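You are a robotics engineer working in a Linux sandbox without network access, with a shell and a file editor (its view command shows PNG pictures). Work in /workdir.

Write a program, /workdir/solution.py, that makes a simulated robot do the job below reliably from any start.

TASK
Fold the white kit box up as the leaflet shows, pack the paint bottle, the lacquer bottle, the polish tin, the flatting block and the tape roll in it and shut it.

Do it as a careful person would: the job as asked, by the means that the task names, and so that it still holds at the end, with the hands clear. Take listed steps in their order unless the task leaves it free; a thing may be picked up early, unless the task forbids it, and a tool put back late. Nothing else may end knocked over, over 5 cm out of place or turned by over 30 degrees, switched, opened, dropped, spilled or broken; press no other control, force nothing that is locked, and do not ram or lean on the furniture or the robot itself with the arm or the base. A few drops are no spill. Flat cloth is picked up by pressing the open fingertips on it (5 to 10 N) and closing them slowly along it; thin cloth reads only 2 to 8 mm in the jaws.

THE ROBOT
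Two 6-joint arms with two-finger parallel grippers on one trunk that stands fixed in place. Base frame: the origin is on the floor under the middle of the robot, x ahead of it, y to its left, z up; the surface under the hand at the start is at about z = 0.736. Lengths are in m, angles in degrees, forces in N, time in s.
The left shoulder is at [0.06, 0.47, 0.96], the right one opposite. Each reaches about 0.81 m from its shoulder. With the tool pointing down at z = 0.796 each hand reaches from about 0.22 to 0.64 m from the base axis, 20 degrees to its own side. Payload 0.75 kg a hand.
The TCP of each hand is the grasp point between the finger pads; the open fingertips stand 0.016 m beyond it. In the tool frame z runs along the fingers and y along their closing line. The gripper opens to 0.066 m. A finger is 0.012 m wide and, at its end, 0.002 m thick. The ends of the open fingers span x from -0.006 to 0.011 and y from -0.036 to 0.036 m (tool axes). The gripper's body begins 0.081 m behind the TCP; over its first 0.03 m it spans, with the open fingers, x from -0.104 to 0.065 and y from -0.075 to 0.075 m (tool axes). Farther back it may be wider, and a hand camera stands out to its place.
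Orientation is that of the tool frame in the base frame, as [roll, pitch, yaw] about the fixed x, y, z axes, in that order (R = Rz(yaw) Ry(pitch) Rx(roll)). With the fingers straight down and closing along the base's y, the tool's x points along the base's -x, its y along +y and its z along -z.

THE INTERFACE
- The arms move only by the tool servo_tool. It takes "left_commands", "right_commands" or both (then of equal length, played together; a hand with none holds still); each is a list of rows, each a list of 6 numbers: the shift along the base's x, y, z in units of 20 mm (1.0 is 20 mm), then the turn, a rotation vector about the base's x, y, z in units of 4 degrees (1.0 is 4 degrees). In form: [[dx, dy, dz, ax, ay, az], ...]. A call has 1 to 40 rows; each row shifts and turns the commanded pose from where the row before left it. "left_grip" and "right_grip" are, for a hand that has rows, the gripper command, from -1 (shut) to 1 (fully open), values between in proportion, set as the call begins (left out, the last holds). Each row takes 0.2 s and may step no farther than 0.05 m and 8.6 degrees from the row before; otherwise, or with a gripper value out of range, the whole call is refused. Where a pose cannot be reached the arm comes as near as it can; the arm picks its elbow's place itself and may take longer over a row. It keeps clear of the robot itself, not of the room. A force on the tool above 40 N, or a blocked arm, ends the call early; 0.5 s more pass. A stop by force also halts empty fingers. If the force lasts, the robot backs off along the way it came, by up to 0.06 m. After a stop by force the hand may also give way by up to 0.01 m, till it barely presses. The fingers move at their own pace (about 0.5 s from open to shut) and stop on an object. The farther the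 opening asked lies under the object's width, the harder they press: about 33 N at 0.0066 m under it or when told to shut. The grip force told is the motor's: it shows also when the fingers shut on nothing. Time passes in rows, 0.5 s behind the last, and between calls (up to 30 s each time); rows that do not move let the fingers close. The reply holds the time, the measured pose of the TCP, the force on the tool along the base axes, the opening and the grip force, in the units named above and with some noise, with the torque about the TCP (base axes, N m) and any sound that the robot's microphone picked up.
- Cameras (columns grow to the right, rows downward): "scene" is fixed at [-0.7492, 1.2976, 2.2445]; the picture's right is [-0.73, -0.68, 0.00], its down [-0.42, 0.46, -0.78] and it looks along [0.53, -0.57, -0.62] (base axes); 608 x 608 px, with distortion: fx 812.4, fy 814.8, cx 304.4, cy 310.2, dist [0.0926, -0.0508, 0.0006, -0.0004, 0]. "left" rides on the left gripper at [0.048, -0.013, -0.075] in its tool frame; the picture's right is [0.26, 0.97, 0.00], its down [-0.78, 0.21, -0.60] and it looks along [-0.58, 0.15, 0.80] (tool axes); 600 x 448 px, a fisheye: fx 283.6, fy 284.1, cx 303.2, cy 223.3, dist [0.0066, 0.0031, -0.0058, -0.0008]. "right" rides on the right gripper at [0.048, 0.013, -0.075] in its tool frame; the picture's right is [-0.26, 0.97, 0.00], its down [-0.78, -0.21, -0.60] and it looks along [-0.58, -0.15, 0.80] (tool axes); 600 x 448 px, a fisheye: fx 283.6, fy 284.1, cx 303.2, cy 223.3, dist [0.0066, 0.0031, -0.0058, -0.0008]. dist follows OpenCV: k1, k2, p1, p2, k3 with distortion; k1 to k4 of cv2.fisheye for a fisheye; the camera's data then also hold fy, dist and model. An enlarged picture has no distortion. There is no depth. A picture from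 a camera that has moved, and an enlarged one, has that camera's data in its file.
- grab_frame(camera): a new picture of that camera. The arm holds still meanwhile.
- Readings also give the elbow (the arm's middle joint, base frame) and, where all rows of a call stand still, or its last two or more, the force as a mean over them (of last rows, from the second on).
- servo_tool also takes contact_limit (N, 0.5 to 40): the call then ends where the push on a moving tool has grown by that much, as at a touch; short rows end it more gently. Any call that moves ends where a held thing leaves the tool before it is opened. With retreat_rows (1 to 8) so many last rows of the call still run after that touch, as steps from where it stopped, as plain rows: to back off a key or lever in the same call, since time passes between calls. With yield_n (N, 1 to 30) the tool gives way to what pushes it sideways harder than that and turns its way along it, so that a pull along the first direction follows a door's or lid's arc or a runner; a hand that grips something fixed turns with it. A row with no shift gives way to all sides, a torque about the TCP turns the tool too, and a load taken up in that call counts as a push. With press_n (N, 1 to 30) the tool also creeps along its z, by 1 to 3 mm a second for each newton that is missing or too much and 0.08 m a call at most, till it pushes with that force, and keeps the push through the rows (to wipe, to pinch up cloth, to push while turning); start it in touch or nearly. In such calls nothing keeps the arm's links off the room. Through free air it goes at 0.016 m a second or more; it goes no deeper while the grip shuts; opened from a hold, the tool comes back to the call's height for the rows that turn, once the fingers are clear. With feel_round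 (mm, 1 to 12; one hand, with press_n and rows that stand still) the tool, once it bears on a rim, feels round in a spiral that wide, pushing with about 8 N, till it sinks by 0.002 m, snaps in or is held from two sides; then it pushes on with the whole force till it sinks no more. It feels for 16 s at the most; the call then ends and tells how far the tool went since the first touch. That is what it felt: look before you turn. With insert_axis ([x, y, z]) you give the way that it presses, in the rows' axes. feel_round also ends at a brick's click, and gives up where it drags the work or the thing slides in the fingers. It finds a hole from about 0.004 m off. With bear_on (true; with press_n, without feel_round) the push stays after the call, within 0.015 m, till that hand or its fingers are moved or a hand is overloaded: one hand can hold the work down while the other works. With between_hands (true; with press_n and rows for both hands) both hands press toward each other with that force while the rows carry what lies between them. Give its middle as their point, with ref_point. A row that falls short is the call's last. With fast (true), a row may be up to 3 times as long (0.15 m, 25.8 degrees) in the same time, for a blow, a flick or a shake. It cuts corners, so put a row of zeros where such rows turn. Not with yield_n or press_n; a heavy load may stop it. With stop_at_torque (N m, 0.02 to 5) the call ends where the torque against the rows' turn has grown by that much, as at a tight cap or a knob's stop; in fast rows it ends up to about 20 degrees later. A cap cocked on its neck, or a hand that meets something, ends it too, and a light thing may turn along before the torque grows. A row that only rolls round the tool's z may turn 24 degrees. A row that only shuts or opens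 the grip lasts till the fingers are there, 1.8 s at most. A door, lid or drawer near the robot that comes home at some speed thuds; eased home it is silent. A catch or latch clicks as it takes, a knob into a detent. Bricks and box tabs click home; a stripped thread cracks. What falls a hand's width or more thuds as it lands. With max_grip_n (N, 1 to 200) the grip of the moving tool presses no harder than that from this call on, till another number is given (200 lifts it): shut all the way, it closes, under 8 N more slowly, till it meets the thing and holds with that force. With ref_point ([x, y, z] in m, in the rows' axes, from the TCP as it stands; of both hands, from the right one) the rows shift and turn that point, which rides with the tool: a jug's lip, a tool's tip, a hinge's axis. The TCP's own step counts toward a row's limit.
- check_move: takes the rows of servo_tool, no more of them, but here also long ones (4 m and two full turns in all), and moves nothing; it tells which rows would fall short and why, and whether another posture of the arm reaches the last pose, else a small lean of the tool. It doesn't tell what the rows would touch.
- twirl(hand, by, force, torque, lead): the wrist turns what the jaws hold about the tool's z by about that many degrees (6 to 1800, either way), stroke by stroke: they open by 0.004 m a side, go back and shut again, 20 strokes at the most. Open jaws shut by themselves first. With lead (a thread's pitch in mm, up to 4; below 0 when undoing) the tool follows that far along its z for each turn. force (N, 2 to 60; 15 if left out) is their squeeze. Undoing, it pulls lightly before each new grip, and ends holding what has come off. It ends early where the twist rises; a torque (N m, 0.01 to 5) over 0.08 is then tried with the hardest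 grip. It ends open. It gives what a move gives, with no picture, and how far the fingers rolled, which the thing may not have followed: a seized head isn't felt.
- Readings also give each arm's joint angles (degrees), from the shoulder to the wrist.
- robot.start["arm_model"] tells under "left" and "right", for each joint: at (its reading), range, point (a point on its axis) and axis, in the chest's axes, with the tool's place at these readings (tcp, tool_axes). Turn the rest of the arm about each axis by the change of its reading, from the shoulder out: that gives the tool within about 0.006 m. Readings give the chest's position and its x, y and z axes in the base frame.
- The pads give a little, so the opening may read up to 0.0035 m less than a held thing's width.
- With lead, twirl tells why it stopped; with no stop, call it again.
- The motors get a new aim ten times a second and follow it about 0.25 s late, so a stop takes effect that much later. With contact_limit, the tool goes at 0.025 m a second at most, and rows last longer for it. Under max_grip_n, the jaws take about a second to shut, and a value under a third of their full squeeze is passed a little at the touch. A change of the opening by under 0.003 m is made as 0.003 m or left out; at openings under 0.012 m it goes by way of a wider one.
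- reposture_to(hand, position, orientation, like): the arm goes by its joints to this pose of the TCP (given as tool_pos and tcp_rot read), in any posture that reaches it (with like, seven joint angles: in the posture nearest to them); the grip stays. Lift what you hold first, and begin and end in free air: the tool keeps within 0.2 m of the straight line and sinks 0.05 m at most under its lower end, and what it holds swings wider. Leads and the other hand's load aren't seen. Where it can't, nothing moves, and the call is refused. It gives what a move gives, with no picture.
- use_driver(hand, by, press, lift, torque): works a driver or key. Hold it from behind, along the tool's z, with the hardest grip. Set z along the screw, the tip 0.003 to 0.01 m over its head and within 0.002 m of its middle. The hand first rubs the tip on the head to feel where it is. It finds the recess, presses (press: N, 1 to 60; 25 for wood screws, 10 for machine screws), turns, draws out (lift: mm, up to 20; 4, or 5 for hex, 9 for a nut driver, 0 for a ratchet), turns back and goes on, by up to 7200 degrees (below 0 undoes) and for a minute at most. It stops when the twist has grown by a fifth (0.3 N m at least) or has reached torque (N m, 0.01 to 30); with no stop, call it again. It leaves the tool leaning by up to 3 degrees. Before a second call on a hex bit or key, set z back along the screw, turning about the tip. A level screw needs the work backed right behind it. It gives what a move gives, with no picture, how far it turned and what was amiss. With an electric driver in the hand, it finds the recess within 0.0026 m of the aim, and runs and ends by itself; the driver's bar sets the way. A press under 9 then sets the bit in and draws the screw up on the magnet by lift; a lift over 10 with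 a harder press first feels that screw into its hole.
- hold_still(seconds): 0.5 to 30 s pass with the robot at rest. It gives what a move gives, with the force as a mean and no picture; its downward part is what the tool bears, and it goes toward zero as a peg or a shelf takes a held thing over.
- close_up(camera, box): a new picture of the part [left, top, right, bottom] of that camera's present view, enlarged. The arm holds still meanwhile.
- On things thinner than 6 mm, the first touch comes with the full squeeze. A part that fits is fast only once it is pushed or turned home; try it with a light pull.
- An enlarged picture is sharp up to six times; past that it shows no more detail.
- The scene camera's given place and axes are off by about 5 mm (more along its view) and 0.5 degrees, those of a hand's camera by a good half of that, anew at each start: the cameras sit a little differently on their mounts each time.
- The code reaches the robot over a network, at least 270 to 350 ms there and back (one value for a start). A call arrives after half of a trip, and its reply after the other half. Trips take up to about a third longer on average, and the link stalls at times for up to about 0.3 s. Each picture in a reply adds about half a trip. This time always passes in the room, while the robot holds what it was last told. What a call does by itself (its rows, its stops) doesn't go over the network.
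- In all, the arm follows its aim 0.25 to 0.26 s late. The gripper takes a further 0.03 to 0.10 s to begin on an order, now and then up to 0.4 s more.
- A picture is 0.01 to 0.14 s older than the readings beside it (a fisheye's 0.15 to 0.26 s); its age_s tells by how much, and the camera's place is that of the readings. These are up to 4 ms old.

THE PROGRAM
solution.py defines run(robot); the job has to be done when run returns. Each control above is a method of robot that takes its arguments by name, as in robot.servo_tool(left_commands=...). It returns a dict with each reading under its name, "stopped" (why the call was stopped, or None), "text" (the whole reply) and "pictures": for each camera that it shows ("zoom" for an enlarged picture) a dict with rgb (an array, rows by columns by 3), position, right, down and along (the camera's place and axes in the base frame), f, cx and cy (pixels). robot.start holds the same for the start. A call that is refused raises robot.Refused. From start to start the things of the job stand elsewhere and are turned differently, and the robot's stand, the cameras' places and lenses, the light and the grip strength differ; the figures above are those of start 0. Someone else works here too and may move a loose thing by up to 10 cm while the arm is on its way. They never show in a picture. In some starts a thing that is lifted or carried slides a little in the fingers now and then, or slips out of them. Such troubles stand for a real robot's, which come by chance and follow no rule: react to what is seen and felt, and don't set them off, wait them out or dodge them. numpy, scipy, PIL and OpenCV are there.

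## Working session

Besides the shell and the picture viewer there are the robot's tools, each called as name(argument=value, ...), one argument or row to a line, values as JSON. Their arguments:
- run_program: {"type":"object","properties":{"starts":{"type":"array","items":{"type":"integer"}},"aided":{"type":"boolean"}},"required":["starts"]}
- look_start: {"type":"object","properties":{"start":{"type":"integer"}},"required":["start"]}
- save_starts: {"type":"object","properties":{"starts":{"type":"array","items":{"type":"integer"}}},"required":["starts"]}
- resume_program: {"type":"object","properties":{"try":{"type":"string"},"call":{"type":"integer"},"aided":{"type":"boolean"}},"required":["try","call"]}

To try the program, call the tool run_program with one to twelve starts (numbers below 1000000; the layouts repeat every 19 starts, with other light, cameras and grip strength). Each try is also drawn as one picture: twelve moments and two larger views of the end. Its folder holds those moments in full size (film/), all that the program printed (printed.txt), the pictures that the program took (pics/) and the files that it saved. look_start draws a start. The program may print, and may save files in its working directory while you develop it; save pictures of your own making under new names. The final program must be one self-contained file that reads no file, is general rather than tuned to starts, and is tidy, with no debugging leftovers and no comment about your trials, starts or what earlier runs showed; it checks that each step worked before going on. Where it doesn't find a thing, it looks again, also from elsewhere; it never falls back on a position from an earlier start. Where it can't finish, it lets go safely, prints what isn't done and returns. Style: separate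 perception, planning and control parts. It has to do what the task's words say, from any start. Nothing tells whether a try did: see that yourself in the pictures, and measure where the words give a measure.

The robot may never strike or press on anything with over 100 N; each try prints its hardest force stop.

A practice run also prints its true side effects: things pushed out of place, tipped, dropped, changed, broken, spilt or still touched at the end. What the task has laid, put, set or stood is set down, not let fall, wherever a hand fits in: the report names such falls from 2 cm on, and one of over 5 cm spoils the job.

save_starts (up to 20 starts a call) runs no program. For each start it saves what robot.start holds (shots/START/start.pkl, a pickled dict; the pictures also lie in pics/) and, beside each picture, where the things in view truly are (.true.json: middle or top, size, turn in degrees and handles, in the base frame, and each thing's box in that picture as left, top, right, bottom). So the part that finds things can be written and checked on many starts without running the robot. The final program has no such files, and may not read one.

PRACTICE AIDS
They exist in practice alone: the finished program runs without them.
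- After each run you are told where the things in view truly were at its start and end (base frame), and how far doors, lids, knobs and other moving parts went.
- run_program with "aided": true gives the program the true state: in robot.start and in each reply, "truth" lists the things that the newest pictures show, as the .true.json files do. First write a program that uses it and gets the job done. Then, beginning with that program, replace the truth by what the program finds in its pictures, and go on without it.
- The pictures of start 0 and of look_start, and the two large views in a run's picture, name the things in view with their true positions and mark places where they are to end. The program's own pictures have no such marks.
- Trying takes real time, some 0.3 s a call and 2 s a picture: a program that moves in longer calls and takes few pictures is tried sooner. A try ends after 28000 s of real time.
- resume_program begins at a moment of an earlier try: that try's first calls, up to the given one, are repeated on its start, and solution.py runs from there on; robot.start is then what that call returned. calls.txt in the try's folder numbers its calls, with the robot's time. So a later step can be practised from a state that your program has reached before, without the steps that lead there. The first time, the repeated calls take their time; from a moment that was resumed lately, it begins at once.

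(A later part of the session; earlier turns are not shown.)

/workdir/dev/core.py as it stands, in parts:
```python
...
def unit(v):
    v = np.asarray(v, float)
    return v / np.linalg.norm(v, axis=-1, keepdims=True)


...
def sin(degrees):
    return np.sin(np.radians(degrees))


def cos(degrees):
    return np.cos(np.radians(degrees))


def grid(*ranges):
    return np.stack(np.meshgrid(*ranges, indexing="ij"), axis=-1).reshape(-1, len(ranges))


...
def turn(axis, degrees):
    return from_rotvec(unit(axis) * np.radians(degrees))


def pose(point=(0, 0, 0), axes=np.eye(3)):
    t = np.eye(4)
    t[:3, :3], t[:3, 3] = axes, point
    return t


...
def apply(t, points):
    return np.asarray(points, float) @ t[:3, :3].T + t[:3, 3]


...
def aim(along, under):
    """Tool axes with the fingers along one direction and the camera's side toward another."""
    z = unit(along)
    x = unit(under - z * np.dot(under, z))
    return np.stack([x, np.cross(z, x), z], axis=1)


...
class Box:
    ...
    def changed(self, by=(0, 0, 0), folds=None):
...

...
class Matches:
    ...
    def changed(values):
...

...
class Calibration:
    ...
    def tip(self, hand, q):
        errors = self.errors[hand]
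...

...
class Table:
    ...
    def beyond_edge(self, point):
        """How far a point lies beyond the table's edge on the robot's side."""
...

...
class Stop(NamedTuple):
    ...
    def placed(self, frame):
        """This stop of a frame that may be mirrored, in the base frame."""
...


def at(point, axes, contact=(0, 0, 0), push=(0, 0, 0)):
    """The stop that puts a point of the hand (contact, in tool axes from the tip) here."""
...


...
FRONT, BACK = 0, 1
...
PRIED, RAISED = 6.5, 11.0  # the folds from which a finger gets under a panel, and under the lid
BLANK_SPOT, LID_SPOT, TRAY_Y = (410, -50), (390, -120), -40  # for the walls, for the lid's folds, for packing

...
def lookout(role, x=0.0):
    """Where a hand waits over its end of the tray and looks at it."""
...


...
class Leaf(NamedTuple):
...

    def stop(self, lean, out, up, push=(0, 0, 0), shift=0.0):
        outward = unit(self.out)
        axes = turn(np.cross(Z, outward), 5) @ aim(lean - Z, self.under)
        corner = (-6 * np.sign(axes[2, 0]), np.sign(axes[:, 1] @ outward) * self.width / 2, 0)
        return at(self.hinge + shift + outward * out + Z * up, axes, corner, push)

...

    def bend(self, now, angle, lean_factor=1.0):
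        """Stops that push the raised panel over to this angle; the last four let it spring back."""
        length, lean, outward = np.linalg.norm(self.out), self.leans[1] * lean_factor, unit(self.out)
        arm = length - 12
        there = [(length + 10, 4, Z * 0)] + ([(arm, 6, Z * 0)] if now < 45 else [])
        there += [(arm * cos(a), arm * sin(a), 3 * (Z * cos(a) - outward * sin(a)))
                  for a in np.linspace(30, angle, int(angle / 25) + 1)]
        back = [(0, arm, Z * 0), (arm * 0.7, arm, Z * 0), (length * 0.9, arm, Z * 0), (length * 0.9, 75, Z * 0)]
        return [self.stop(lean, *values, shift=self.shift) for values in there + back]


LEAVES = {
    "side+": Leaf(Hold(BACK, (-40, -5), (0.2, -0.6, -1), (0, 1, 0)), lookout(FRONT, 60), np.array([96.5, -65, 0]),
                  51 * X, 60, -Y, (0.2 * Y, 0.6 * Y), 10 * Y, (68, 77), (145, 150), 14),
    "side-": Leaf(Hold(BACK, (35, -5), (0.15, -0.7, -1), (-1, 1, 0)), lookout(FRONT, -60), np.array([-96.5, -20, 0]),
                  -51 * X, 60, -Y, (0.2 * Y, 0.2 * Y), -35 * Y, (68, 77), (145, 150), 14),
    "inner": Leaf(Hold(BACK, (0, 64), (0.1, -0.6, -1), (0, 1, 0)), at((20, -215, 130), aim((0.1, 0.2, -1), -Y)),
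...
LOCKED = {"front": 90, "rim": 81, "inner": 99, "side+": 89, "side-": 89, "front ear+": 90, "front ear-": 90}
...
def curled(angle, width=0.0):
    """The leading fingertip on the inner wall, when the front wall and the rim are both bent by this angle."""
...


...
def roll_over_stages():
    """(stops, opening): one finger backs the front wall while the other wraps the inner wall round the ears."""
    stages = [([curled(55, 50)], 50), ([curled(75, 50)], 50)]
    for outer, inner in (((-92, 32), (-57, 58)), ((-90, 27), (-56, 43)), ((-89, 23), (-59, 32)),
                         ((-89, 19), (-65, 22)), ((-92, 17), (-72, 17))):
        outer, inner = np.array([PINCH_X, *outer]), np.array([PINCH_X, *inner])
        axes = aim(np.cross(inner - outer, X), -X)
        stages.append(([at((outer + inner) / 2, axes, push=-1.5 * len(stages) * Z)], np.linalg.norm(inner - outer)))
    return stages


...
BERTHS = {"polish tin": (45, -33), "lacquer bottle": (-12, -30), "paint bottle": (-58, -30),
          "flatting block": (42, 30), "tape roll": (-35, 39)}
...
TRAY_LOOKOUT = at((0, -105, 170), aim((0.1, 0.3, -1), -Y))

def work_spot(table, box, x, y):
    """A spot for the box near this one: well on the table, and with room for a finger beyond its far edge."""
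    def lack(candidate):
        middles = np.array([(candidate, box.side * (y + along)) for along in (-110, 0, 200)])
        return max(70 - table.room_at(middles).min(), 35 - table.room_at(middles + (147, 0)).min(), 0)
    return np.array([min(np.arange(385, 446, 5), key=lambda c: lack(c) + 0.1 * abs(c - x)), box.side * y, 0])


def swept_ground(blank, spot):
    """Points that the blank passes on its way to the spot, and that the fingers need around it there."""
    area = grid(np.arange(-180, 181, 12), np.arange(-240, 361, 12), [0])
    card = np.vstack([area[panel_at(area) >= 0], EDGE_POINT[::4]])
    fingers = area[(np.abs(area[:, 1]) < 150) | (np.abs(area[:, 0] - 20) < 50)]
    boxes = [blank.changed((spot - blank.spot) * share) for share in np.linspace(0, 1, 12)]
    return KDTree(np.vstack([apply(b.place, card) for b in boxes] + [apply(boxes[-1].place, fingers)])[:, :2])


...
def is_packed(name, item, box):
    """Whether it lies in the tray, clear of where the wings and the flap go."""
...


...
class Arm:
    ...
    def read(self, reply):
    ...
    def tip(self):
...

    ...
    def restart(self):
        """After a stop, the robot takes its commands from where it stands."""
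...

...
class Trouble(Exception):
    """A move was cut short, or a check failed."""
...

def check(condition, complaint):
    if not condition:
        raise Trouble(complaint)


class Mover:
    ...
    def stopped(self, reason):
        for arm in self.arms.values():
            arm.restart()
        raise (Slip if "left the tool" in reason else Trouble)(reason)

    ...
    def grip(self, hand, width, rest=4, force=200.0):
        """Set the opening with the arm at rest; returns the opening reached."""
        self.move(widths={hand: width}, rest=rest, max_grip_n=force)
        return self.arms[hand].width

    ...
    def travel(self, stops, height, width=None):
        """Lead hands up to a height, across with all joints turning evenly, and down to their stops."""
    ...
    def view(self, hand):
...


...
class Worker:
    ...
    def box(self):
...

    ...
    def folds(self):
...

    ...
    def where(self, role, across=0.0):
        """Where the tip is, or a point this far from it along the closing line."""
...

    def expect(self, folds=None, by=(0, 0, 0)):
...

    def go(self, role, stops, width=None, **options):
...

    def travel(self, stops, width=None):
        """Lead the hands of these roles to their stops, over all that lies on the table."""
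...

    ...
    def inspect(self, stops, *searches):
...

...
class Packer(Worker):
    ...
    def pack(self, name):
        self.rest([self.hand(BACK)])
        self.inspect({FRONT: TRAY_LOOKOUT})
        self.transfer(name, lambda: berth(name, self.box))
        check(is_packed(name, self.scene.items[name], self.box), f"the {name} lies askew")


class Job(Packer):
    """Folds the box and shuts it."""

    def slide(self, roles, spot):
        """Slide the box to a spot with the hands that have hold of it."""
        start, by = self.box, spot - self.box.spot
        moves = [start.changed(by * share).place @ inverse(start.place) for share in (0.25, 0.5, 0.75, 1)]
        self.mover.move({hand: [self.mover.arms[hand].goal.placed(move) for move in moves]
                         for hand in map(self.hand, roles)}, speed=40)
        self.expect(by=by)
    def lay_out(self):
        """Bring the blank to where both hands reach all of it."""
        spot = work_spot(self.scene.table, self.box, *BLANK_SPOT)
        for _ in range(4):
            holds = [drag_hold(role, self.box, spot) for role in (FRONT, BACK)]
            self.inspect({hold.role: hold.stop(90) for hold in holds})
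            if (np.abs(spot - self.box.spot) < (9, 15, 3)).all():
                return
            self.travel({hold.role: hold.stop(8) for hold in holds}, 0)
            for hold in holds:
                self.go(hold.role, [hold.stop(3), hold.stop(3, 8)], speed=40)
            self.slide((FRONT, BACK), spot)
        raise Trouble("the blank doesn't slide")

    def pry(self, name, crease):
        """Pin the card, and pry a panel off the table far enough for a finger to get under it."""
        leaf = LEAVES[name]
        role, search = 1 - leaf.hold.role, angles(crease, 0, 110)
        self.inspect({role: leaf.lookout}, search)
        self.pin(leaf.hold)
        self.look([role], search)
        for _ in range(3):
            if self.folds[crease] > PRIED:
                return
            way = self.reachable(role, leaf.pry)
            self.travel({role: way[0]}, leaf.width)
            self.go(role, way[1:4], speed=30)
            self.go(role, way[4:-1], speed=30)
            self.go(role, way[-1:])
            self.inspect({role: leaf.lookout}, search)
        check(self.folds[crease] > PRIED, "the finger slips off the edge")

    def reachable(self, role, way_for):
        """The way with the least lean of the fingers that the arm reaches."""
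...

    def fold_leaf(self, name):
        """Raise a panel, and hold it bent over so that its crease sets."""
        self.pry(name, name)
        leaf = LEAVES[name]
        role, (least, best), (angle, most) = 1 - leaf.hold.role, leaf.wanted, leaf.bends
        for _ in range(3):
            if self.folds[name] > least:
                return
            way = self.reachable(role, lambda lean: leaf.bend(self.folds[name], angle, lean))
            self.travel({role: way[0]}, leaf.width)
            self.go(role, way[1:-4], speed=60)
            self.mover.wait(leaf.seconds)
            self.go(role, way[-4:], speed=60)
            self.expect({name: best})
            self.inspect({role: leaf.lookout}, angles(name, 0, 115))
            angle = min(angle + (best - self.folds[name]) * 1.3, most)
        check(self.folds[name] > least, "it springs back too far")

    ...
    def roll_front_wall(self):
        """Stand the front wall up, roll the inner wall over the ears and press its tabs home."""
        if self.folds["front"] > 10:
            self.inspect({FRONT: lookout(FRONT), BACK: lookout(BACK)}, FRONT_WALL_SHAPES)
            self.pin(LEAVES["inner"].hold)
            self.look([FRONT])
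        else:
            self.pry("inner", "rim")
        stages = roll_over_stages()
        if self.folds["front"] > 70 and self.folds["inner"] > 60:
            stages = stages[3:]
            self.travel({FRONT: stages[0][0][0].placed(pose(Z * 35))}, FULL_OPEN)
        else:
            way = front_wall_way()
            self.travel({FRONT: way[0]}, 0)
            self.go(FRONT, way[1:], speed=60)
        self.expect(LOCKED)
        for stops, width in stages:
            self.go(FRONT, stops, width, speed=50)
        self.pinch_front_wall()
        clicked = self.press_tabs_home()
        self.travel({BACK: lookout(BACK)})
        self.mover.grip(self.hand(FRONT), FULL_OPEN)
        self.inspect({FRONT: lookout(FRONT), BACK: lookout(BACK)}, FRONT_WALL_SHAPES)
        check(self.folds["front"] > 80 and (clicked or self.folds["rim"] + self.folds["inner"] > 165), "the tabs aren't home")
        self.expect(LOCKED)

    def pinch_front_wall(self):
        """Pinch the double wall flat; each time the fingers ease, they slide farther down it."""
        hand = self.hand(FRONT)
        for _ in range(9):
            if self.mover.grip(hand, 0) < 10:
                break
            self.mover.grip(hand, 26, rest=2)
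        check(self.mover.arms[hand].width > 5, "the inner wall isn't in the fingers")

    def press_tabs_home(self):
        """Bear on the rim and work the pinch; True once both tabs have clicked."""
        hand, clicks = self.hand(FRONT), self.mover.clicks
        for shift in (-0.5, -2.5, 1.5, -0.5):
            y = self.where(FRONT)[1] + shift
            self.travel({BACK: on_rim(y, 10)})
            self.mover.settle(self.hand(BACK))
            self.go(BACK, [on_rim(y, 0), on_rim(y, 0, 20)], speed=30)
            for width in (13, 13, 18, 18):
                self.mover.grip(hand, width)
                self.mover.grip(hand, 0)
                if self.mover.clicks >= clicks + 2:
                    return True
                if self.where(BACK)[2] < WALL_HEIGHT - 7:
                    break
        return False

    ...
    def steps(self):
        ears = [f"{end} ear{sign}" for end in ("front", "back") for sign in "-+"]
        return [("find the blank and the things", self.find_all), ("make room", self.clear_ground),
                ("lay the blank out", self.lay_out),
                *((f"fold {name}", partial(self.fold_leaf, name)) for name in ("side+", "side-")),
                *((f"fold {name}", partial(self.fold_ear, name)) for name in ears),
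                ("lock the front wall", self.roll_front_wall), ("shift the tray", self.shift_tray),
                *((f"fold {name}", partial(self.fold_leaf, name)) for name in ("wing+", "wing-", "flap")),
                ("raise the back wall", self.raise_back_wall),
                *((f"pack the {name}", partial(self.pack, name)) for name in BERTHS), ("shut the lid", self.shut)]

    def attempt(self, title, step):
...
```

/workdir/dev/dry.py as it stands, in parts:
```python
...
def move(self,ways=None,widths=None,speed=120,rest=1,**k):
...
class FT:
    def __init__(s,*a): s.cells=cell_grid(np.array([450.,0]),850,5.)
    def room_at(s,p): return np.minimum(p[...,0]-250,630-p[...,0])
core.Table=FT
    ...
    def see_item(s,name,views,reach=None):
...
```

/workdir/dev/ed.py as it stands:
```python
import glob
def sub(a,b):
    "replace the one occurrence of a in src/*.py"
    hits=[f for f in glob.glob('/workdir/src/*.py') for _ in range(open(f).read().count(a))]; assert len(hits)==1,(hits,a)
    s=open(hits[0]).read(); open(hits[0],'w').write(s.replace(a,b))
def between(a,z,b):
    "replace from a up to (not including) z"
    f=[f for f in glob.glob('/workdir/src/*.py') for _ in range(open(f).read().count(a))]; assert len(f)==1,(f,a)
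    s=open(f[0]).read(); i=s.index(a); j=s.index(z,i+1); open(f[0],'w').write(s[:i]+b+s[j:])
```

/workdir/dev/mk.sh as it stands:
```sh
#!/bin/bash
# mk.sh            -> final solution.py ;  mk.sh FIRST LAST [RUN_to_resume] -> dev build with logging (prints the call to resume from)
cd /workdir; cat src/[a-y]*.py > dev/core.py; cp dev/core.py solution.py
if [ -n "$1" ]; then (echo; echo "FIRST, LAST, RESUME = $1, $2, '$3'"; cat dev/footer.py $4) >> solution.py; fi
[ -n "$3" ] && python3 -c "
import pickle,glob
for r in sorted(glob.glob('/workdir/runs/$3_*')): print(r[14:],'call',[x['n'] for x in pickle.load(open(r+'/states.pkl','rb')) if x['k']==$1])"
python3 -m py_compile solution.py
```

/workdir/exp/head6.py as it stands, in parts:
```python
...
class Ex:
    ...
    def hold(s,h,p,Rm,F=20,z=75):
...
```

```bash
cd /workdir && PYTHONPATH=dev python3 - <<'E'
from ed import sub, between
between('def work_spot(','def swept_ground','''def work_spot(table, box, x, y, near_leaf):
    """A spot for the box near this one: well on the table, with room for a finger beyond its far edge, and
    such that the finger which pries the near leaf doesn't catch on the table's edge instead."""
    def cost(spot):
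        place = box.changed(spot - box.spot).place
        middles = apply(place, [-110 * Y, 0 * Y, 200 * Y])
        ledge = table.beyond_edge(apply(place, LEAVES[near_leaf].hinge + LEAVES[near_leaf].out))
        return (max(70 - table.room_at(middles).min(), 35 - table.room_at(middles + 147 * X).min(), 0)
                + max(17 - abs(ledge - 5), 0) + 0.1 * abs(spot[0] - x))
    return min(grid(np.arange(380, 446, 2.5), [box.side * y], [0]), key=cost)


''')
sub('''BLANK_SPOT, LID_SPOT, TRAY_Y = (410, -50), (390, -120), -40  # for the walls, for the lid's folds, for packing''',
'''BLANK_SPOT, LID_SPOT = (405, -55, "side-"), (390, -120, "wing-")  # for folding the walls, and the lid
TRAY_Y = -40  # for packing''')
between('''    def stop(self, lean, out, up, push''','''    def bend(''','''    def stop(self, axes, out, up, push=(0, 0, 0), shift=0.0):
        """The lower corner of the outer fingertip, so far out and up from the crease."""
        outward = unit(self.out)
        corner = (-6 * np.sign(axes[2, 0]), np.sign(axes[:, 1] @ outward) * self.width / 2, 0)
        return at(self.hinge + shift + outward * out + Z * up, axes, corner, push)

    def axes(self, lean, drop, twist=0.0):
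        """With the outer fingertip lower than the other by drop, and twisted so that its lower corner leads."""
        return (turn(np.cross(Z, self.out), np.degrees(drop / self.width)) @ turn(np.cross(lean, self.out), twist)
                @ aim(lean - Z, self.under))

    def pry(self, drop, lean_factor):
        """Stops that jam the finger against the cut edge, take it up by friction and leave it."""
        length, outward = np.linalg.norm(self.out), unit(self.out)
        stop = partial(self.stop, self.axes(self.leans[0] * lean_factor, drop, 60 * np.linalg.norm(self.leans[0])))
        to_hold = np.r_[self.hold.point, 0] - self.hinge - self.out
        jam = 8 * to_hold / -(to_hold @ outward)
        stops = [stop(length + 11, 6), stop(length + 7, -1.5), stop(length + 7, -1.5, -3 * Z), stop(length, -1.5, jam - 5 * Z)]
        for a in (4, 8, 16, 24, 32, 45):
            push = jam * cos(a) + Z * (2 - 8 * sin(a)) + min(3, 0.2 * a) * (Z * cos(a) - outward * sin(a))
            stops.append(stop(length * cos(a) - 8 * min(1, a / 15) ** 0.5, length * sin(a) - 1.5, push))
        return stops + [stop(length + 12, length * 0.6)]

''')
sub('def bend(self, now, angle, lean_factor=1.0)','def bend(self, now, angle, lean_factor)')
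sub('''        length, lean, outward = np.linalg.norm(self.out), self.leans[1] * lean_factor, unit(self.out)
        arm = length - 12
''','''        length, outward = np.linalg.norm(self.out), unit(self.out)
        axes, arm = self.axes(self.leans[1] * lean_factor, 4.8), length - 12
''')
sub('self.stop(lean, *values, shift=self.shift)','self.stop(axes, *values, shift=self.shift)')
sub('''        for _ in range(3):
            if self.folds[crease] > PRIED:
                return
            way = self.reachable(role, leaf.pry)''','''        for drop in (6.5, 6.5, 2.5):  # at last, the inner finger rides on the card and keeps the outer one off the table
            if self.folds[crease] > PRIED:
                return
            way = self.reachable(role, partial(leaf.pry, drop))''')
sub('lambda lean: leaf.bend(self.folds[name], angle, lean)','partial(leaf.bend, self.folds[name], angle)')
sub('< (9, 15, 3)).all()','< (6, 12, 3)).all()')
between('''        for stops, width in stages:
            self.go(FRONT, stops, width''','''        self.travel({BACK: lookout(BACK)})
        self.mover.grip(self.hand(FRONT), FULL''','''        for stop, width in stages:
            self.bear_down(stop, width)
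        clicked = False
        for _ in range(3):
            with suppress(Overload):
                self.pinch_front_wall(stages[-1][0])
                clicked = self.press_tabs_home()
            if clicked:
                break
''')
sub('stages[0][0][0].placed','stages[0][0].placed')
sub('''"""(stops, opening): one finger''','''"""(stop, opening): one finger''')
sub('[([curled(55, 50)], 50), ([curled(75, 50)], 50)]','[(curled(55, 50), 50), (curled(75, 50), 50)]')
sub('([at((outer + inner) / 2, axes, push=-1.5 * len(stages) * Z)], np','(at((outer + inner) / 2, axes, push=-1.5 * len(stages) * Z), np')
between('    def pinch_front_wall(','    def press_tabs_home','''    def bear_down(self, stop, width=None):
        """Lead the front hand down toward a stop, pressing only moderately on what bars its way."""
        short = max(self.where(FRONT)[2] - 15 - stop.tip[2, 3], 0)
        self.go(FRONT, [stop.placed(pose(Z * short))], width, speed=50)

    def pinch_front_wall(self, stop):
        """Pinch the double wall flat; each time the fingers ease, they slide farther down it."""
        hand = self.hand(FRONT)
        arm = self.mover.arms[hand]
        for width in (26, 26, 29, 29, 32, 32, 35):
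            if self.mover.grip(hand, 0) < 10 and self.where(FRONT)[2] < 28:
                check(arm.width > 5, "the inner wall isn't in the fingers")
                return
            self.mover.grip(hand, width, rest=2)
            if self.where(FRONT)[2] > 26:
                if arm.force[2] < 6:  # on letting go, the robot has eased its arm
                    arm.restart()
                self.bear_down(stop)
        raise Trouble("the inner wall doesn't fold down")

''')
sub('''def check(condition''','''class Overload(Trouble):
    """The tool has met too much resistance."""


def check(condition''')
sub('''raise (Slip if "left the tool" in reason else Trouble)(reason)''','''raise (Slip if "left the tool" in reason else Overload if "force" in reason else Trouble)(reason)''')
sub('''        self.move(widths={hand: width}, rest=rest, max_grip_n=force)
''','''        if self.arms[hand].pinching:
            self.arms[hand].doubt = 1.0
        self.move(widths={hand: width}, rest=rest, max_grip_n=force)
''')
sub('''        hand, clicks = self.hand(FRONT), self.mover.clicks
''','''        hand = self.hand(FRONT)
''')
sub('self.mover.clicks >= clicks + 2','self.mover.clicks >= 2')
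sub('''        self.expect(LOCKED)
        for stop, width''','''        self.expect(LOCKED)
        self.mover.clicks = 0
        for stop, width''')
sub('''        check(is_packed(name, self.scene.items[name], self.box), f"the {name} lies askew")
''','''        check(is_packed(name, self.scene.items[name], self.box), f"the {name} lies askew")

    def check_packing(self):
        """Look at all things in the tray once more, and pack again what is out of place."""
        self.inspect({FRONT: TRAY_LOOKOUT})
        views = [self.mover.view(self.hand(FRONT))]
        self.travel({FRONT: TRAY_LOOKOUT.placed(pose((0, 60, -50)))})
        views.append(self.mover.view(self.hand(FRONT)))
        for name in BERTHS:
            if not (self.scene.see_item(name, views, 60) and is_packed(name, self.scene.items[name], self.box)):
                self.pack(name)
''')
sub('''for name in BERTHS), ("shut the lid", self.shut)]''','''for name in BERTHS),
                ("check the packing", self.check_packing), ("shut the lid", self.shut)]''')
E
dev/mk.sh 0 99; python3 dev/dry.py 6,8,15,7 2 14 2>&1 | tail -50; cat dev/sum.py
```

```text
START 6
Traceback (most recent call last):
  File "/workdir/dev/dry.py", line 100, in <module>
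    try: step()
         ~~~~^^
  File "/workdir/dev/core.py", line 1500, in clear_ground
    needed = swept_ground(self.box, work_spot(self.scene.table, self.box, *BLANK_SPOT))
                                    ~~~~~~~~~^^^^^^^^^^^^^^^^^^^^^^^^^^^^^^^^^^^^^^^^^
  File "/workdir/dev/core.py", line 1017, in work_spot
    return min(grid(np.arange(380, 446, 2.5), [box.side * y], [0]), key=cost)
  File "/workdir/dev/core.py", line 1014, in cost
    ledge = table.beyond_edge(apply(place, LEAVES[near_leaf].hinge + LEAVES[near_leaf].out))
            ^^^^^^^^^^^^^^^^^
AttributeError: 'FT' object has no attribute 'beyond_edge'
"""sum.py RUN.. : one block per try: troubles, stops, pry tries, final truth"""
import sys,glob,re
for a in sys.argv[1:]:
  for r in sorted(glob.glob(f'/workdir/runs/{a}*')):
    L=open(r+'/log.txt').read().split('\n'); k=0; out=[]; last={}; steps={}
    for l in L:
        if l.startswith('=='): k=l.split()[1]; t=l.split('t=')[-1]; steps[k]=dict(last)
        if l.startswith('PRINT'): out.append(f'  [{k}] '+l[6:130])
        if l.startswith('#') and 'click' not in l and 'left the tool' not in l and 'passed its limit' not in l: out.append(f'  [{k}] '+l[:110])
        if 'BAD' in l: out.append(f'  [{k}] '+l[:130])
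        if '|' in l: last.update(re.findall(r'([a-z+-]+)=(-?\d+)',l.split('|')[1]))
    pries=[]; k=0
    for l in L:
        if l.startswith('=='): k=l.split()[1]
        if re.match(r'\d+ \w+/pry ',l): pries.append(k)
    g=lambda k,ns:' '.join(f'{n}={steps.get(k,{}).get(n,"?")}' for n in ns.split())
    print(r[14:],'t=',t,'pries',{k:pries.count(k)//3 for k in sorted(set(pries)) if pries.count(k)>3},'|',g('9','s+ s- fe+ fe- be+ be-'),'|',g('15','w+ w- flap back'),'|',g('END','back lid flap'),'| pinch',sum('pinch_front_wall/grip' in l for l in L),'press',sum('press_tabs_home/grip' in l for l in L))
    for o in out[:14]:
        if 'is folded, packed' not in o: print(o)
```

```bash
cd /workdir && PYTHONPATH=dev python3 - <<'E'
from ed import sub, between
sub('''            if self.mover.grip(hand, 0) < 10 and self.where(FRONT)[2] < 28:
                check(arm.width > 5, "the inner wall isn't in the fingers")
                return
''','''            check(self.mover.grip(hand, 0) > 5, "the inner wall isn't in the fingers")
            if arm.width < 10 and self.where(FRONT)[2] < 28:
                return
''')
E
grep -n "class FT" -A4 dev/dry.py | head; sed -i 's/^class FT:.*$/&/' dev/dry.py; python3 - <<'E'
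s=open('/workdir/dev/dry.py').read()
import re
i=s.index('def room_at'); j=s.rfind('\n',0,i)+1
s=s[:j]+s[j:i]+'def beyond_edge(s,p): return p[0]-float(__import__("os").environ.get("EDGE",150))\n'+s[j:]
open('/workdir/dev/dry.py','w').write(s)
E
dev/mk.sh 0 99; python3 dev/dry.py 6,8 2 14 2>&1 | cut -c1-170| tail -40; EDGE=256 python3 dev/dry.py 6 2 14 2>&1 | cut -c1-170|tail -20
```

```text
67:class FT:
68-    def __init__(s,*a): s.cells=cell_grid(np.array([450.,0]),850,5.)
69-    def room_at(s,p): return np.minimum(p[...,0]-250,630-p[...,0])
70-core.Table=FT
71-HELD=[8]
START 6
  !! fold_leaf:1572/pry:1559 {'l rail/r rail': 17}
  !! fold_leaf:1572/pry:1560 {'l rail/r rail': 9, 'l rail/r f-': 10}
  !! fold_ear:1598 {'l mount/r mount': 14}
  !! fold_ear:1600 {'l mount/r mount': 15}
TROUBLE the inner wall doesn't fold down
  !! fold_leaf:1572/pry:1552/pin:1393 {'r cam/back ear-': 7}
  !! fold_leaf:1572/pry:1552/pin:1392/travel:1372/travel:1315 {'r cam/back ear-': 7}
  !! fold_leaf:1572/pry:1560 {'l rail/r mount': 18}
  !! raise_back_wall:1699/pin:1393 {'r cam/inner': 7}
  !! raise_back_wall:1708/inspect:1387/travel:1372/travel:1315 {'r cam/inner': 7}
START 8
  !! fold_leaf:1572/pry:1559 {'l rail/r rail': 17}
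  !! fold_leaf:1572/pry:1560 {'l rail/r rail': 9, 'l f+/r rail': 10}
  !! fold_ear:1598 {'l mount/r mount': 14}
  !! fold_ear:1600 {'l mount/r mount': 15}
TROUBLE the inner wall doesn't fold down
  !! fold_leaf:1572/pry:1552/pin:1393 {'l cam/back ear-': 7}
  !! fold_leaf:1572/pry:1552/pin:1392/travel:1372/travel:1315 {'l cam/back ear-': 7}
  !! fold_leaf:1572/pry:1560 {'l mount/r rail': 18}
  !! raise_back_wall:1699/pin:1393 {'l cam/inner': 7}
  !! raise_back_wall:1708/inspect:1387/travel:1372/travel:1315 {'l cam/inner': 7}
START 6
  !! fold_leaf:1572/pry:1559 {'l rail/r rail': 18}
  !! fold_leaf:1572/pry:1560 {'l rail/r rail': 14, 'l rail/r f-': 12}
  !! fold_ear:1598 {'l mount/r mount': 14}
  !! fold_ear:1600 {'l mount/r mount': 15}
TROUBLE the inner wall doesn't fold down
  !! fold_leaf:1572/pry:1552/pin:1393 {'r cam/back ear-': 7}
  !! fold_leaf:1572/pry:1552/pin:1392/travel:1372/travel:1315 {'r cam/back ear-': 7}
  !! fold_leaf:1572/pry:1560 {'l rail/r mount': 18}
  !! raise_back_wall:1699/pin:1393 {'r cam/inner': 7}
  !! raise_back_wall:1708/inspect:1387/travel:1372/travel:1315 {'r cam/inner': 7}
```

run_program(
  starts=[19,20,21,22,23,24,26,27,28,29,30,31],
  aided=true,
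)

```text
start 19: the program ran to its end; ended at 984 s after 403 calls; force stops 0; side effects: none; picture: runs/072_start19/film.png
truly, at the start (base frame, m): white kit box middle [0.404, -0.024, 0.746], turned -7.0 degrees; paint bottle middle [0.253, -0.343, 0.755], turned 104.0 degrees; white kit box inside top [0.404, -0.022, 0.747], turned -7.0 degrees; lacquer bottle middle [0.413, -0.33, 0.755], turned -63.0 degrees; polish tin middle [0.556, -0.292, 0.754], turned 45.0 degrees; flatting block middle [0.302, 0.375, 0.754], turned -122.0 degrees; tape roll middle [0.513, 0.416, 0.753], turned -108.0 degrees; white kit box inner wall middle [0.383, -0.192, 0.746], turned to -0.0 degrees (shut 90.0, open 0.0); white kit box wall top middle [0.387, -0.164, 0.746], turned to -0.0 degrees (shut 90.0, open 0.0); white kit box left back ear middle [0.297, 0.102, 0.746], turned to 0.0 degrees (shut 90.0, open 0.0); white kit box front wall middle [0.39, -0.135, 0.746], turned to -0.0 degrees (shut 90.0, open 0.0); white kit box left lid wing middle [0.321, 0.211, 0.746], turned to 0.0 degrees (shut 90.0, open 0.0); white kit box back wall middle [0.418, 0.088, 0.746], turned to -0.0 degrees (shut 90.0, open 0.0); white kit box left front ear middle [0.269, -0.12, 0.746], turned to -0.0 degrees (shut 90.0, open 0.0); white kit box lid middle [0.431, 0.194, 0.746], turned to 0.0 degrees (shut 90.0, open 0.0); white kit box left side middle [0.283, -0.009, 0.746], turned to 0.0 degrees (shut 90.0, open 0.0)
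truly, at the end (base frame, m): white kit box middle [0.392, -0.127, 0.746], turned -2.0 degrees; paint bottle middle [0.253, -0.343, 0.755], turned 104.0 degrees; white kit box inside top [0.392, -0.125, 0.747], turned -2.0 degrees; lacquer bottle middle [0.406, -0.37, 0.755], turned -66.0 degrees; polish tin middle [0.556, -0.292, 0.754], turned 45.0 degrees; flatting block middle [0.302, 0.375, 0.754], turned -122.0 degrees; tape roll middle [0.513, 0.416, 0.753], turned -108.0 degrees; white kit box wall top middle [0.388, -0.21, 0.798], turned to 77.1 degrees (shut 90.0, open 0.0); white kit box front wall middle [0.388, -0.214, 0.771], turned to 89.6 degrees (shut 90.0, open 0.0); white kit box left front ear middle [0.32, -0.207, 0.772], turned to 89.6 degrees (shut 90.0, open 0.0); white kit box inner wall middle [0.388, -0.207, 0.773], turned to 101.9 degrees (shut 90.0, open 0.0); white kit box right front ear middle [0.456, -0.213, 0.772], turned to 89.6 degrees (shut 90.0, open 0.0); white kit box lid flap middle [0.405, 0.187, 0.762], turned to 51.4 degrees (shut 90.0, open 0.0); white kit box left side middle [0.295, -0.123, 0.771], turned to 88.8 degrees (shut 90.0, open 0.0); white kit box left lid wing middle [0.312, 0.099, 0.765], turned to 97.8 degrees (shut 90.0, open 0.0); white kit box right side middle [0.488, -0.131, 0.771], turned to 88.8 degrees (shut 90.0, open 0.0)
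truly, parts that move: white kit box inner wall turns from 90 (shut) to 0 (open) degrees: -0 at the start, -0 to 124.9 on the way, 101.9 at the end; white kit box wall top turns from 90 (shut) to 0 (open) degrees: -0 at the start, -0 to 80.7 on the way, 77.1 at the end; white kit box left back ear turns from 90 (shut) to 0 (open) degrees: 0 at the start, -5.7 to 149.3 on the way, 89.3 at the end; white kit box front wall turns from 90 (shut) to 0 (open) degrees: -0 at the start, -0 to 92.6 on the way, 89.6 at the end; white kit box left lid wing turns from 90 (shut) to 0 (open) degrees: 0 at the start, 0 to 164.1 on the way, 97.8 at the end; white kit box back wall turns from 90 (shut) to 0 (open) degrees: -0 at the start, -0.1 to -0 on the way, -0 at the end; white kit box left front ear turns from 90 (shut) to 0 (open) degrees: -0 at the start, -17.4 to 149.4 on the way, 89.6 at the end; white kit box lid turns from 90 (shut) to 0 (open) degrees: 0 at the start, 0 to 0.1 on the way, 0 at the end
fold side-: the finger slips off the edge
fold wing+: the finger slips off the edge
fold wing-: the finger slips off the edge
raise the back wall: the flap isn't in the fingers
raise the back wall: the flap isn't in the fingers
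raise the back wall: the flap isn't in the fingers
raise the back wall: the flap isn't in the fingers
FAILED 14 raise the back wall

start 20: the program ran to its end; ended at 903 s after 395 calls; force stops 0; side effects: none; picture: runs/072_start20/film.png
truly, at the start (base frame, m): white kit box middle [0.43, -0.096, 0.746], turned 14.0 degrees; paint bottle middle [0.547, -0.428, 0.756], turned 160.0 degrees; white kit box inside top [0.43, -0.095, 0.748], turned 14.0 degrees; lacquer bottle middle [0.48, -0.359, 0.756], turned 2.0 degrees; polish tin middle [0.674, -0.299, 0.755], turned 50.0 degrees; flatting block middle [0.308, 0.335, 0.755], turned 126.0 degrees; tape roll middle [0.427, 0.452, 0.754], turned 109.0 degrees; white kit box lid middle [0.378, 0.117, 0.746], turned to 0.0 degrees (shut 90.0, open 0.0); white kit box left lid wing middle [0.269, 0.094, 0.746], turned to 0.0 degrees (shut 90.0, open 0.0); white kit box back wall middle [0.403, 0.013, 0.746], turned to -0.0 degrees (shut 90.0, open 0.0); white kit box lid flap middle [0.354, 0.216, 0.746], turned to 0.0 degrees (shut 90.0, open 0.0); white kit box left back ear middle [0.285, -0.016, 0.746], turned to 0.0 degrees (shut 90.0, open 0.0); white kit box right lid wing middle [0.486, 0.147, 0.746], turned to 0.0 degrees (shut 90.0, open 0.0); white kit box left front ear middle [0.338, -0.234, 0.746], turned to -0.0 degrees (shut 90.0, open 0.0); white kit box front wall middle [0.456, -0.205, 0.746], turned to -0.0 degrees (shut 90.0, open 0.0); white kit box right back ear middle [0.522, 0.041, 0.746], turned to 0.0 degrees (shut 90.0, open 0.0)
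truly, at the end (base frame, m): white kit box middle [0.432, -0.144, 0.746], turned -3.0 degrees; paint bottle middle [0.547, -0.428, 0.756], turned 160.0 degrees; white kit box inside top [0.432, -0.142, 0.748], turned -3.0 degrees; lacquer bottle middle [0.48, -0.359, 0.756], turned 2.0 degrees; polish tin middle [0.674, -0.299, 0.755], turned 50.0 degrees; flatting block middle [0.308, 0.335, 0.755], turned 126.0 degrees; tape roll middle [0.427, 0.452, 0.754], turned 109.0 degrees; white kit box wall top middle [0.427, -0.227, 0.798], turned to 77.6 degrees (shut 90.0, open 0.0); white kit box front wall middle [0.427, -0.231, 0.772], turned to 89.6 degrees (shut 90.0, open 0.0); white kit box inner wall middle [0.427, -0.224, 0.774], turned to 101.4 degrees (shut 90.0, open 0.0); white kit box left side middle [0.335, -0.138, 0.772], turned to 88.8 degrees (shut 90.0, open 0.0); white kit box lid flap middle [0.451, 0.177, 0.746], turned to 0.1 degrees (shut 90.0, open 0.0); white kit box right side middle [0.529, -0.15, 0.772], turned to 88.8 degrees (shut 90.0, open 0.0); white kit box left lid wing middle [0.333, 0.085, 0.746], turned to 0.0 degrees (shut 90.0, open 0.0); white kit box left back ear middle [0.368, -0.056, 0.772], turned to 88.5 degrees (shut 90.0, open 0.0); white kit box lid middle [0.445, 0.075, 0.746], turned to 0.0 degrees (shut 90.0, open 0.0)
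truly, parts that move: white kit box lid turns from 90 (shut) to 0 (open) degrees: 0 at the start, 0 to 0.3 on the way, 0 at the end; white kit box left lid wing turns from 90 (shut) to 0 (open) degrees: 0 at the start, 0 to 0.2 on the way, 0 at the end; white kit box back wall turns from 90 (shut) to 0 (open) degrees: -0 at the start, -0.2 to -0 on the way, -0 at the end; white kit box lid flap turns from 90 (shut) to 0 (open) degrees: 0 at the start, 0 to 0.1 on the way, 0.1 at the end; white kit box left back ear turns from 90 (shut) to 0 (open) degrees: 0 at the start, -0.5 to 148.3 on the way, 88.5 at the end; white kit box right lid wing turns from 90 (shut) to 0 (open) degrees: 0 at the start, 0 to 158.9 on the way, 94.5 at the end; white kit box left front ear turns from 90 (shut) to 0 (open) degrees: -0 at the start, -10.1 to 150.7 on the way, 89.6 at the end; white kit box front wall turns from 90 (shut) to 0 (open) degrees: -0 at the start, -0 to 91.8 on the way, 89.6 at the end
lay the blank out: the blank doesn't slide
fold wing-: the finger slips off the edge
fold wing-: the finger slips off the edge
fold wing-: the finger slips off the edge
fold wing-: the finger slips off the edge
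FAILED 12 fold wing-

start 21: the program ran to its end; ended at 1227 s after 505 calls; force stops 1, the hardest at 40 N; side effects: none; picture: runs/072_start21/film.png
truly, at the start (base frame, m): white kit box middle [0.386, -0.033, 0.742], turned -21.0 degrees; paint bottle middle [0.328, -0.468, 0.752], turned 158.0 degrees; white kit box inside top [0.387, -0.032, 0.744], turned -21.0 degrees; lacquer bottle middle [0.255, -0.353, 0.752], turned 73.0 degrees; polish tin middle [0.405, -0.339, 0.751], turned -3.0 degrees; flatting block middle [0.379, 0.376, 0.751], turned -61.0 degrees; tape roll middle [0.379, 0.499, 0.75], turned -119.0 degrees; white kit box left back ear middle [0.311, 0.114, 0.742], turned to 0.0 degrees (shut 90.0, open 0.0); white kit box right front ear middle [0.461, -0.182, 0.742], turned to -0.0 degrees (shut 90.0, open 0.0); white kit box back wall middle [0.426, 0.072, 0.742], turned to -0.0 degrees (shut 90.0, open 0.0); white kit box inner wall middle [0.327, -0.192, 0.742], turned to -0.0 degrees (shut 90.0, open 0.0); white kit box left side middle [0.272, 0.009, 0.742], turned to 0.0 degrees (shut 90.0, open 0.0); white kit box wall top middle [0.337, -0.166, 0.742], turned to -0.0 degrees (shut 90.0, open 0.0); white kit box front wall middle [0.347, -0.139, 0.742], turned to -0.0 degrees (shut 90.0, open 0.0); white kit box left lid wing middle [0.36, 0.214, 0.742], turned to 0.0 degrees (shut 90.0, open 0.0); white kit box lid middle [0.463, 0.172, 0.742], turned to 0.0 degrees (shut 90.0, open 0.0)
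truly, at the end (base frame, m): white kit box wall top middle [0.386, -0.135, 0.794], turned to 77.0 degrees (shut 90.0, open 0.0); white kit box front wall middle [0.385, -0.138, 0.768], turned to 89.6 degrees (shut 90.0, open 0.0); white kit box inner wall middle [0.386, -0.131, 0.77], turned to 102.0 degrees (shut 90.0, open 0.0); white kit box lid flap middle [0.386, -0.127, 0.772], turned to 87.2 degrees (shut 90.0, open 0.0); white kit box lid middle [0.391, -0.045, 0.793], turned to 92.5 degrees (shut 90.0, open 0.0); white kit box left lid wing middle [0.301, -0.042, 0.773], turned to 95.1 degrees (shut 90.0, open 0.0); white kit box left side middle [0.294, -0.045, 0.768], turned to 89.3 degrees (shut 90.0, open 0.0); white kit box back wall middle [0.397, 0.036, 0.768], turned to 87.5 degrees (shut 90.0, open 0.0); white kit box right side middle [0.488, -0.058, 0.768], turned to 89.3 degrees (shut 90.0, open 0.0); parts box middle [0.677, -0.554, 0.801], turned -104.0 degrees
truly, parts that move: white kit box left back ear turns from 90 (shut) to 0 (open) degrees: 0 at the start, -0.7 to 146.7 on the way, 89.5 at the end; white kit box right front ear turns from 90 (shut) to 0 (open) degrees: -0 at the start, -4 to 151.3 on the way, 89.6 at the end; white kit box back wall turns from 90 (shut) to 0 (open) degrees: -0 at the start, -0.1 to 90.5 on the way, 87.5 at the end; white kit box inner wall turns from 90 (shut) to 0 (open) degrees: -0 at the start, -0 to 123.7 on the way, 102 at the end; white kit box left side turns from 90 (shut) to 0 (open) degrees: 0 at the start, 0 to 140 on the way, 89.3 at the end; white kit box wall top turns from 90 (shut) to 0 (open) degrees: -0 at the start, -0 to 80.7 on the way, 77 at the end; white kit box front wall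 turns from 90 (shut) to 0 (open) degrees: -0 at the start, -0 to 91.8 on the way, 89.6 at the end; white kit box left lid wing turns from 90 (shut) to 0 (open) degrees: 0 at the start, 0 to 160.3 on the way, 95.1 at the end
lay the blank out: the blank doesn't slide
fold wing-: the finger slips off the edge
check the packing: stopped in row 3 (left hand): the force on the tool passed its limit at 40 N (the readings are from after the stop); the commanded pose is now the measured one

start 22: the program ran to its end; ended at 1384 s after 574 calls; force stops 1, the hardest at 40 N; side effects: none; picture: runs/072_start22/film.png
truly, at the start (base frame, m): white kit box middle [0.446, 0.1, 0.743], turned -4.0 degrees; paint bottle middle [0.381, -0.228, 0.752], turned 158.0 degrees; white kit box inside top [0.446, 0.102, 0.744], turned -4.0 degrees; lacquer bottle middle [0.485, -0.271, 0.752], turned 11.0 degrees; polish tin middle [0.605, -0.165, 0.751], turned -48.0 degrees; flatting block middle [0.305, 0.55, 0.751], turned -27.0 degrees; tape roll middle [0.417, 0.528, 0.75], turned -5.0 degrees; white kit box left front ear middle [0.317, -0.005, 0.743], turned to -0.0 degrees (shut 90.0, open 0.0); white kit box left back ear middle [0.331, 0.219, 0.743], turned to 0.0 degrees (shut 90.0, open 0.0); white kit box left lid wing middle [0.348, 0.329, 0.743], turned to 0.0 degrees (shut 90.0, open 0.0); white kit box inner wall middle [0.435, -0.069, 0.743], turned to -0.0 degrees (shut 90.0, open 0.0); white kit box wall top middle [0.437, -0.041, 0.743], turned to -0.0 degrees (shut 90.0, open 0.0); white kit box back wall middle [0.453, 0.212, 0.743], turned to -0.0 degrees (shut 90.0, open 0.0); white kit box front wall middle [0.439, -0.012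, 0.743], turned to -0.0 degrees (shut 90.0, open 0.0); white kit box left side middle [0.324, 0.108, 0.743], turned to 0.0 degrees (shut 90.0, open 0.0); white kit box lid middle [0.459, 0.319, 0.743], turned to 0.0 degrees (shut 90.0, open 0.0)
truly, at the end (base frame, m): white kit box middle [0.446, -0.099, 0.743], turned -2.0 degrees; white kit box inside top [0.447, -0.097, 0.744], turned -2.0 degrees; lacquer bottle middle [0.431, -0.128, 0.755], turned 87.0 degrees; polish tin middle [0.486, -0.149, 0.754], turned 36.0 degrees; flatting block middle [0.49, -0.091, 0.754], turned 76.0 degrees; white kit box wall top middle [0.443, -0.182, 0.795], turned to 78.4 degrees (shut 90.0, open 0.0); white kit box front wall middle [0.443, -0.186, 0.768], turned to 89.6 degrees (shut 90.0, open 0.0); white kit box left side middle [0.35, -0.095, 0.768], turned to 89.8 degrees (shut 90.0, open 0.0); white kit box lid flap middle [0.45, -0.027, 0.948], turned to 66.8 degrees (shut 90.0, open 0.0); white kit box left lid wing middle [0.359, -0.009, 0.862], turned to 93.5 degrees (shut 90.0, open 0.0); white kit box right side middle [0.543, -0.103, 0.768], turned to 90.6 degrees (shut 90.0, open 0.0); white kit box lid middle [0.451, 0.007, 0.862], turned to 49.6 degrees (shut 90.0, open 0.0); white kit box right lid wing middle [0.539, -0.016, 0.862], turned to 98.4 degrees (shut 90.0, open 0.0); white kit box back wall middle [0.451, 0.004, 0.762], turned to 49.8 degrees (shut 90.0, open 0.0); white kit box right back ear middle [0.518, -0.019, 0.768], turned to 90.3 degrees (shut 90.0, open 0.0); leaflet middle [0.746, 0.305, 0.874], turned -98.0 degrees
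truly, parts that move: white kit box left front ear turns from 90 (shut) to 0 (open) degrees: -0 at the start, -13.5 to 148.2 on the way, 89.6 at the end; white kit box left back ear turns from 90 (shut) to 0 (open) degrees: 0 at the start, -0.2 to 150.1 on the way, 89.8 at the end; white kit box left lid wing turns from 90 (shut) to 0 (open) degrees: 0 at the start, 0 to 161 on the way, 93.5 at the end; white kit box inner wall turns from 90 (shut) to 0 (open) degrees: -0 at the start, -0 to 124.4 on the way, 100.6 at the end; white kit box wall top turns from 90 (shut) to 0 (open) degrees: -0 at the start, -0 to 82.1 on the way, 78.4 at the end; white kit box back wall turns from 90 (shut) to 0 (open) degrees: -0 at the start, -0.6 to 90.6 on the way, 49.8 at the end; white kit box front wall turns from 90 (shut) to 0 (open) degrees: -0 at the start, -0 to 91.7 on the way, 89.6 at the end; white kit box left side turns from 90 (shut) to 0 (open) degrees: 0 at the start, 0 to 141.1 on the way, 89.8 at the end
fold wing-: the finger slips off the edge
check the packing: stopped in row 3 (left hand): the force on the tool passed its limit at 40 N (the readings are from after the stop) (hand on the other arm); the commanded pose is now the measured one
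shut the lid: the flap isn't in
shut the lid: the flap isn't in
shut the lid: the flap isn't in
shut the lid: the flap isn't in
FAILED 21 shut the lid

start 23: the program ran to its end; ended at 1363 s after 519 calls; force stops 0; side effects: none; picture: runs/072_start23/film.png
truly, at the start (base frame, m): white kit box middle [0.369, -0.116, 0.747], turned 11.0 degrees; paint bottle middle [0.317, -0.388, 0.757], turned -111.0 degrees; white kit box inside top [0.368, -0.114, 0.749], turned 11.0 degrees; lacquer bottle middle [0.304, -0.492, 0.757], turned 40.0 degrees; polish tin middle [0.509, -0.397, 0.756], turned -84.0 degrees; flatting block middle [0.405, 0.342, 0.756], turned -79.0 degrees; tape roll middle [0.384, 0.449, 0.755], turned -152.0 degrees; white kit box inner wall middle [0.4, -0.282, 0.747], turned to -0.0 degrees (shut 90.0, open 0.0); white kit box wall top middle [0.395, -0.254, 0.747], turned to -0.0 degrees (shut 90.0, open 0.0); white kit box front wall middle [0.39, -0.226, 0.747], turned to -0.0 degrees (shut 90.0, open 0.0); white kit box left front ear middle [0.27, -0.249, 0.747], turned to -0.0 degrees (shut 90.0, open 0.0); white kit box right front ear middle [0.51, -0.203, 0.747], turned to -0.0 degrees (shut 90.0, open 0.0); white kit box lid middle [0.328, 0.1, 0.747], turned to 0.0 degrees (shut 90.0, open 0.0); white kit box left lid wing middle [0.217, 0.082, 0.747], turned to 0.0 degrees (shut 90.0, open 0.0); white kit box back wall middle [0.348, -0.005, 0.747], turned to -0.0 degrees (shut 90.0, open 0.0); white kit box left back ear middle [0.228, -0.029, 0.747], turned to 0.0 degrees (shut 90.0, open 0.0)
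truly, at the end (base frame, m): white kit box middle [0.404, -0.036, 0.747], turned -4.0 degrees; paint bottle middle [0.343, -0.06, 0.76], turned -93.0 degrees; white kit box inside top [0.404, -0.035, 0.749], turned -4.0 degrees; lacquer bottle middle [0.389, -0.062, 0.76], turned 86.0 degrees; polish tin middle [0.445, -0.068, 0.759], turned 3.0 degrees; flatting block middle [0.459, 0.382, 0.756], turned -79.0 degrees; tape roll middle [0.384, 0.449, 0.755], turned -152.0 degrees; white kit box lid flap middle [0.422, 0.259, 0.837], turned to 50.6 degrees (shut 90.0, open 0.0); white kit box left lid wing middle [0.327, 0.177, 0.811], turned to 96.6 degrees (shut 90.0, open 0.0); white kit box lid middle [0.417, 0.175, 0.791], turned to -2.5 degrees (shut 90.0, open 0.0); white kit box wall top middle [0.399, -0.12, 0.799], turned to 78.8 degrees (shut 90.0, open 0.0); white kit box front wall middle [0.398, -0.123, 0.773], turned to 89.5 degrees (shut 90.0, open 0.0); white kit box right lid wing middle [0.506, 0.166, 0.811], turned to 96.0 degrees (shut 90.0, open 0.0); white kit box left front ear middle [0.331, -0.115, 0.773], turned to 89.7 degrees (shut 90.0, open 0.0); white kit box inner wall middle [0.399, -0.116, 0.774], turned to 100.3 degrees (shut 90.0, open 0.0); white kit box right front ear middle [0.466, -0.124, 0.773], turned to 89.6 degrees (shut 90.0, open 0.0)
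truly, parts that move: white kit box inner wall turns from 90 (shut) to 0 (open) degrees: -0 at the start, -0 to 121.7 on the way, 100.3 at the end; white kit box wall top turns from 90 (shut) to 0 (open) degrees: -0 at the start, -0 to 82 on the way, 78.8 at the end; white kit box front wall turns from 90 (shut) to 0 (open) degrees: -0 at the start, -0 to 91.9 on the way, 89.5 at the end; white kit box left front ear turns from 90 (shut) to 0 (open) degrees: -0 at the start, -11 to 150.9 on the way, 89.7 at the end; white kit box right front ear turns from 90 (shut) to 0 (open) degrees: -0 at the start, -2.4 to 151.6 on the way, 89.6 at the end; white kit box lid turns from 90 (shut) to 0 (open) degrees: 0 at the start, -2.6 to 0.7 on the way, -2.5 at the end; white kit box left lid wing turns from 90 (shut) to 0 (open) degrees: 0 at the start, 0 to 162.2 on the way, 96.6 at the end; white kit box back wall turns from 90 (shut) to 0 (open) degrees: -0 at the start, -0.2 to 68.4 on the way, 21.1 at the end
fold wing-: the finger slips off the edge
pack the flatting block: the flatting block isn't where it was seen
pack the flatting block: the flatting block isn't where it was seen
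pack the flatting block: the flatting block isn't where it was seen
pack the flatting block: the flatting block isn't where it was seen
FAILED 18 pack the flatting block

start 24: the program ran to its end; ended at 1304 s after 531 calls; force stops 1, the hardest at 40 N; side effects: none; picture: runs/072_start24/film.png
truly, at the start (base frame, m): white kit box middle [0.435, -0.19, 0.749], turned -11.0 degrees; paint bottle middle [0.242, -0.477, 0.758], turned 154.0 degrees; white kit box inside top [0.435, -0.189, 0.75], turned -11.0 degrees; lacquer bottle middle [0.476, -0.443, 0.758], turned 23.0 degrees; polish tin middle [0.425, -0.591, 0.757], turned -169.0 degrees; flatting block middle [0.481, 0.206, 0.757], turned 172.0 degrees; tape roll middle [0.366, 0.233, 0.756], turned 41.0 degrees; white kit box left back ear middle [0.338, -0.056, 0.749], turned to 0.0 degrees (shut 90.0, open 0.0); white kit box left side middle [0.315, -0.166, 0.749], turned to 0.0 degrees (shut 90.0, open 0.0); white kit box left lid wing middle [0.37, 0.05, 0.749], turned to 0.0 degrees (shut 90.0, open 0.0); white kit box back wall middle [0.457, -0.08, 0.749], turned to -0.0 degrees (shut 90.0, open 0.0); white kit box lid middle [0.479, 0.025, 0.749], turned to 0.0 degrees (shut 90.0, open 0.0); white kit box left front ear middle [0.293, -0.276, 0.749], turned to -0.0 degrees (shut 90.0, open 0.0); white kit box inner wall middle [0.402, -0.356, 0.749], turned to -0.0 degrees (shut 90.0, open 0.0); white kit box wall top middle [0.407, -0.329, 0.749], turned to -0.0 degrees (shut 90.0, open 0.0); white kit box front wall middle [0.413, -0.3, 0.749], turned to -0.0 degrees (shut 90.0, open 0.0)
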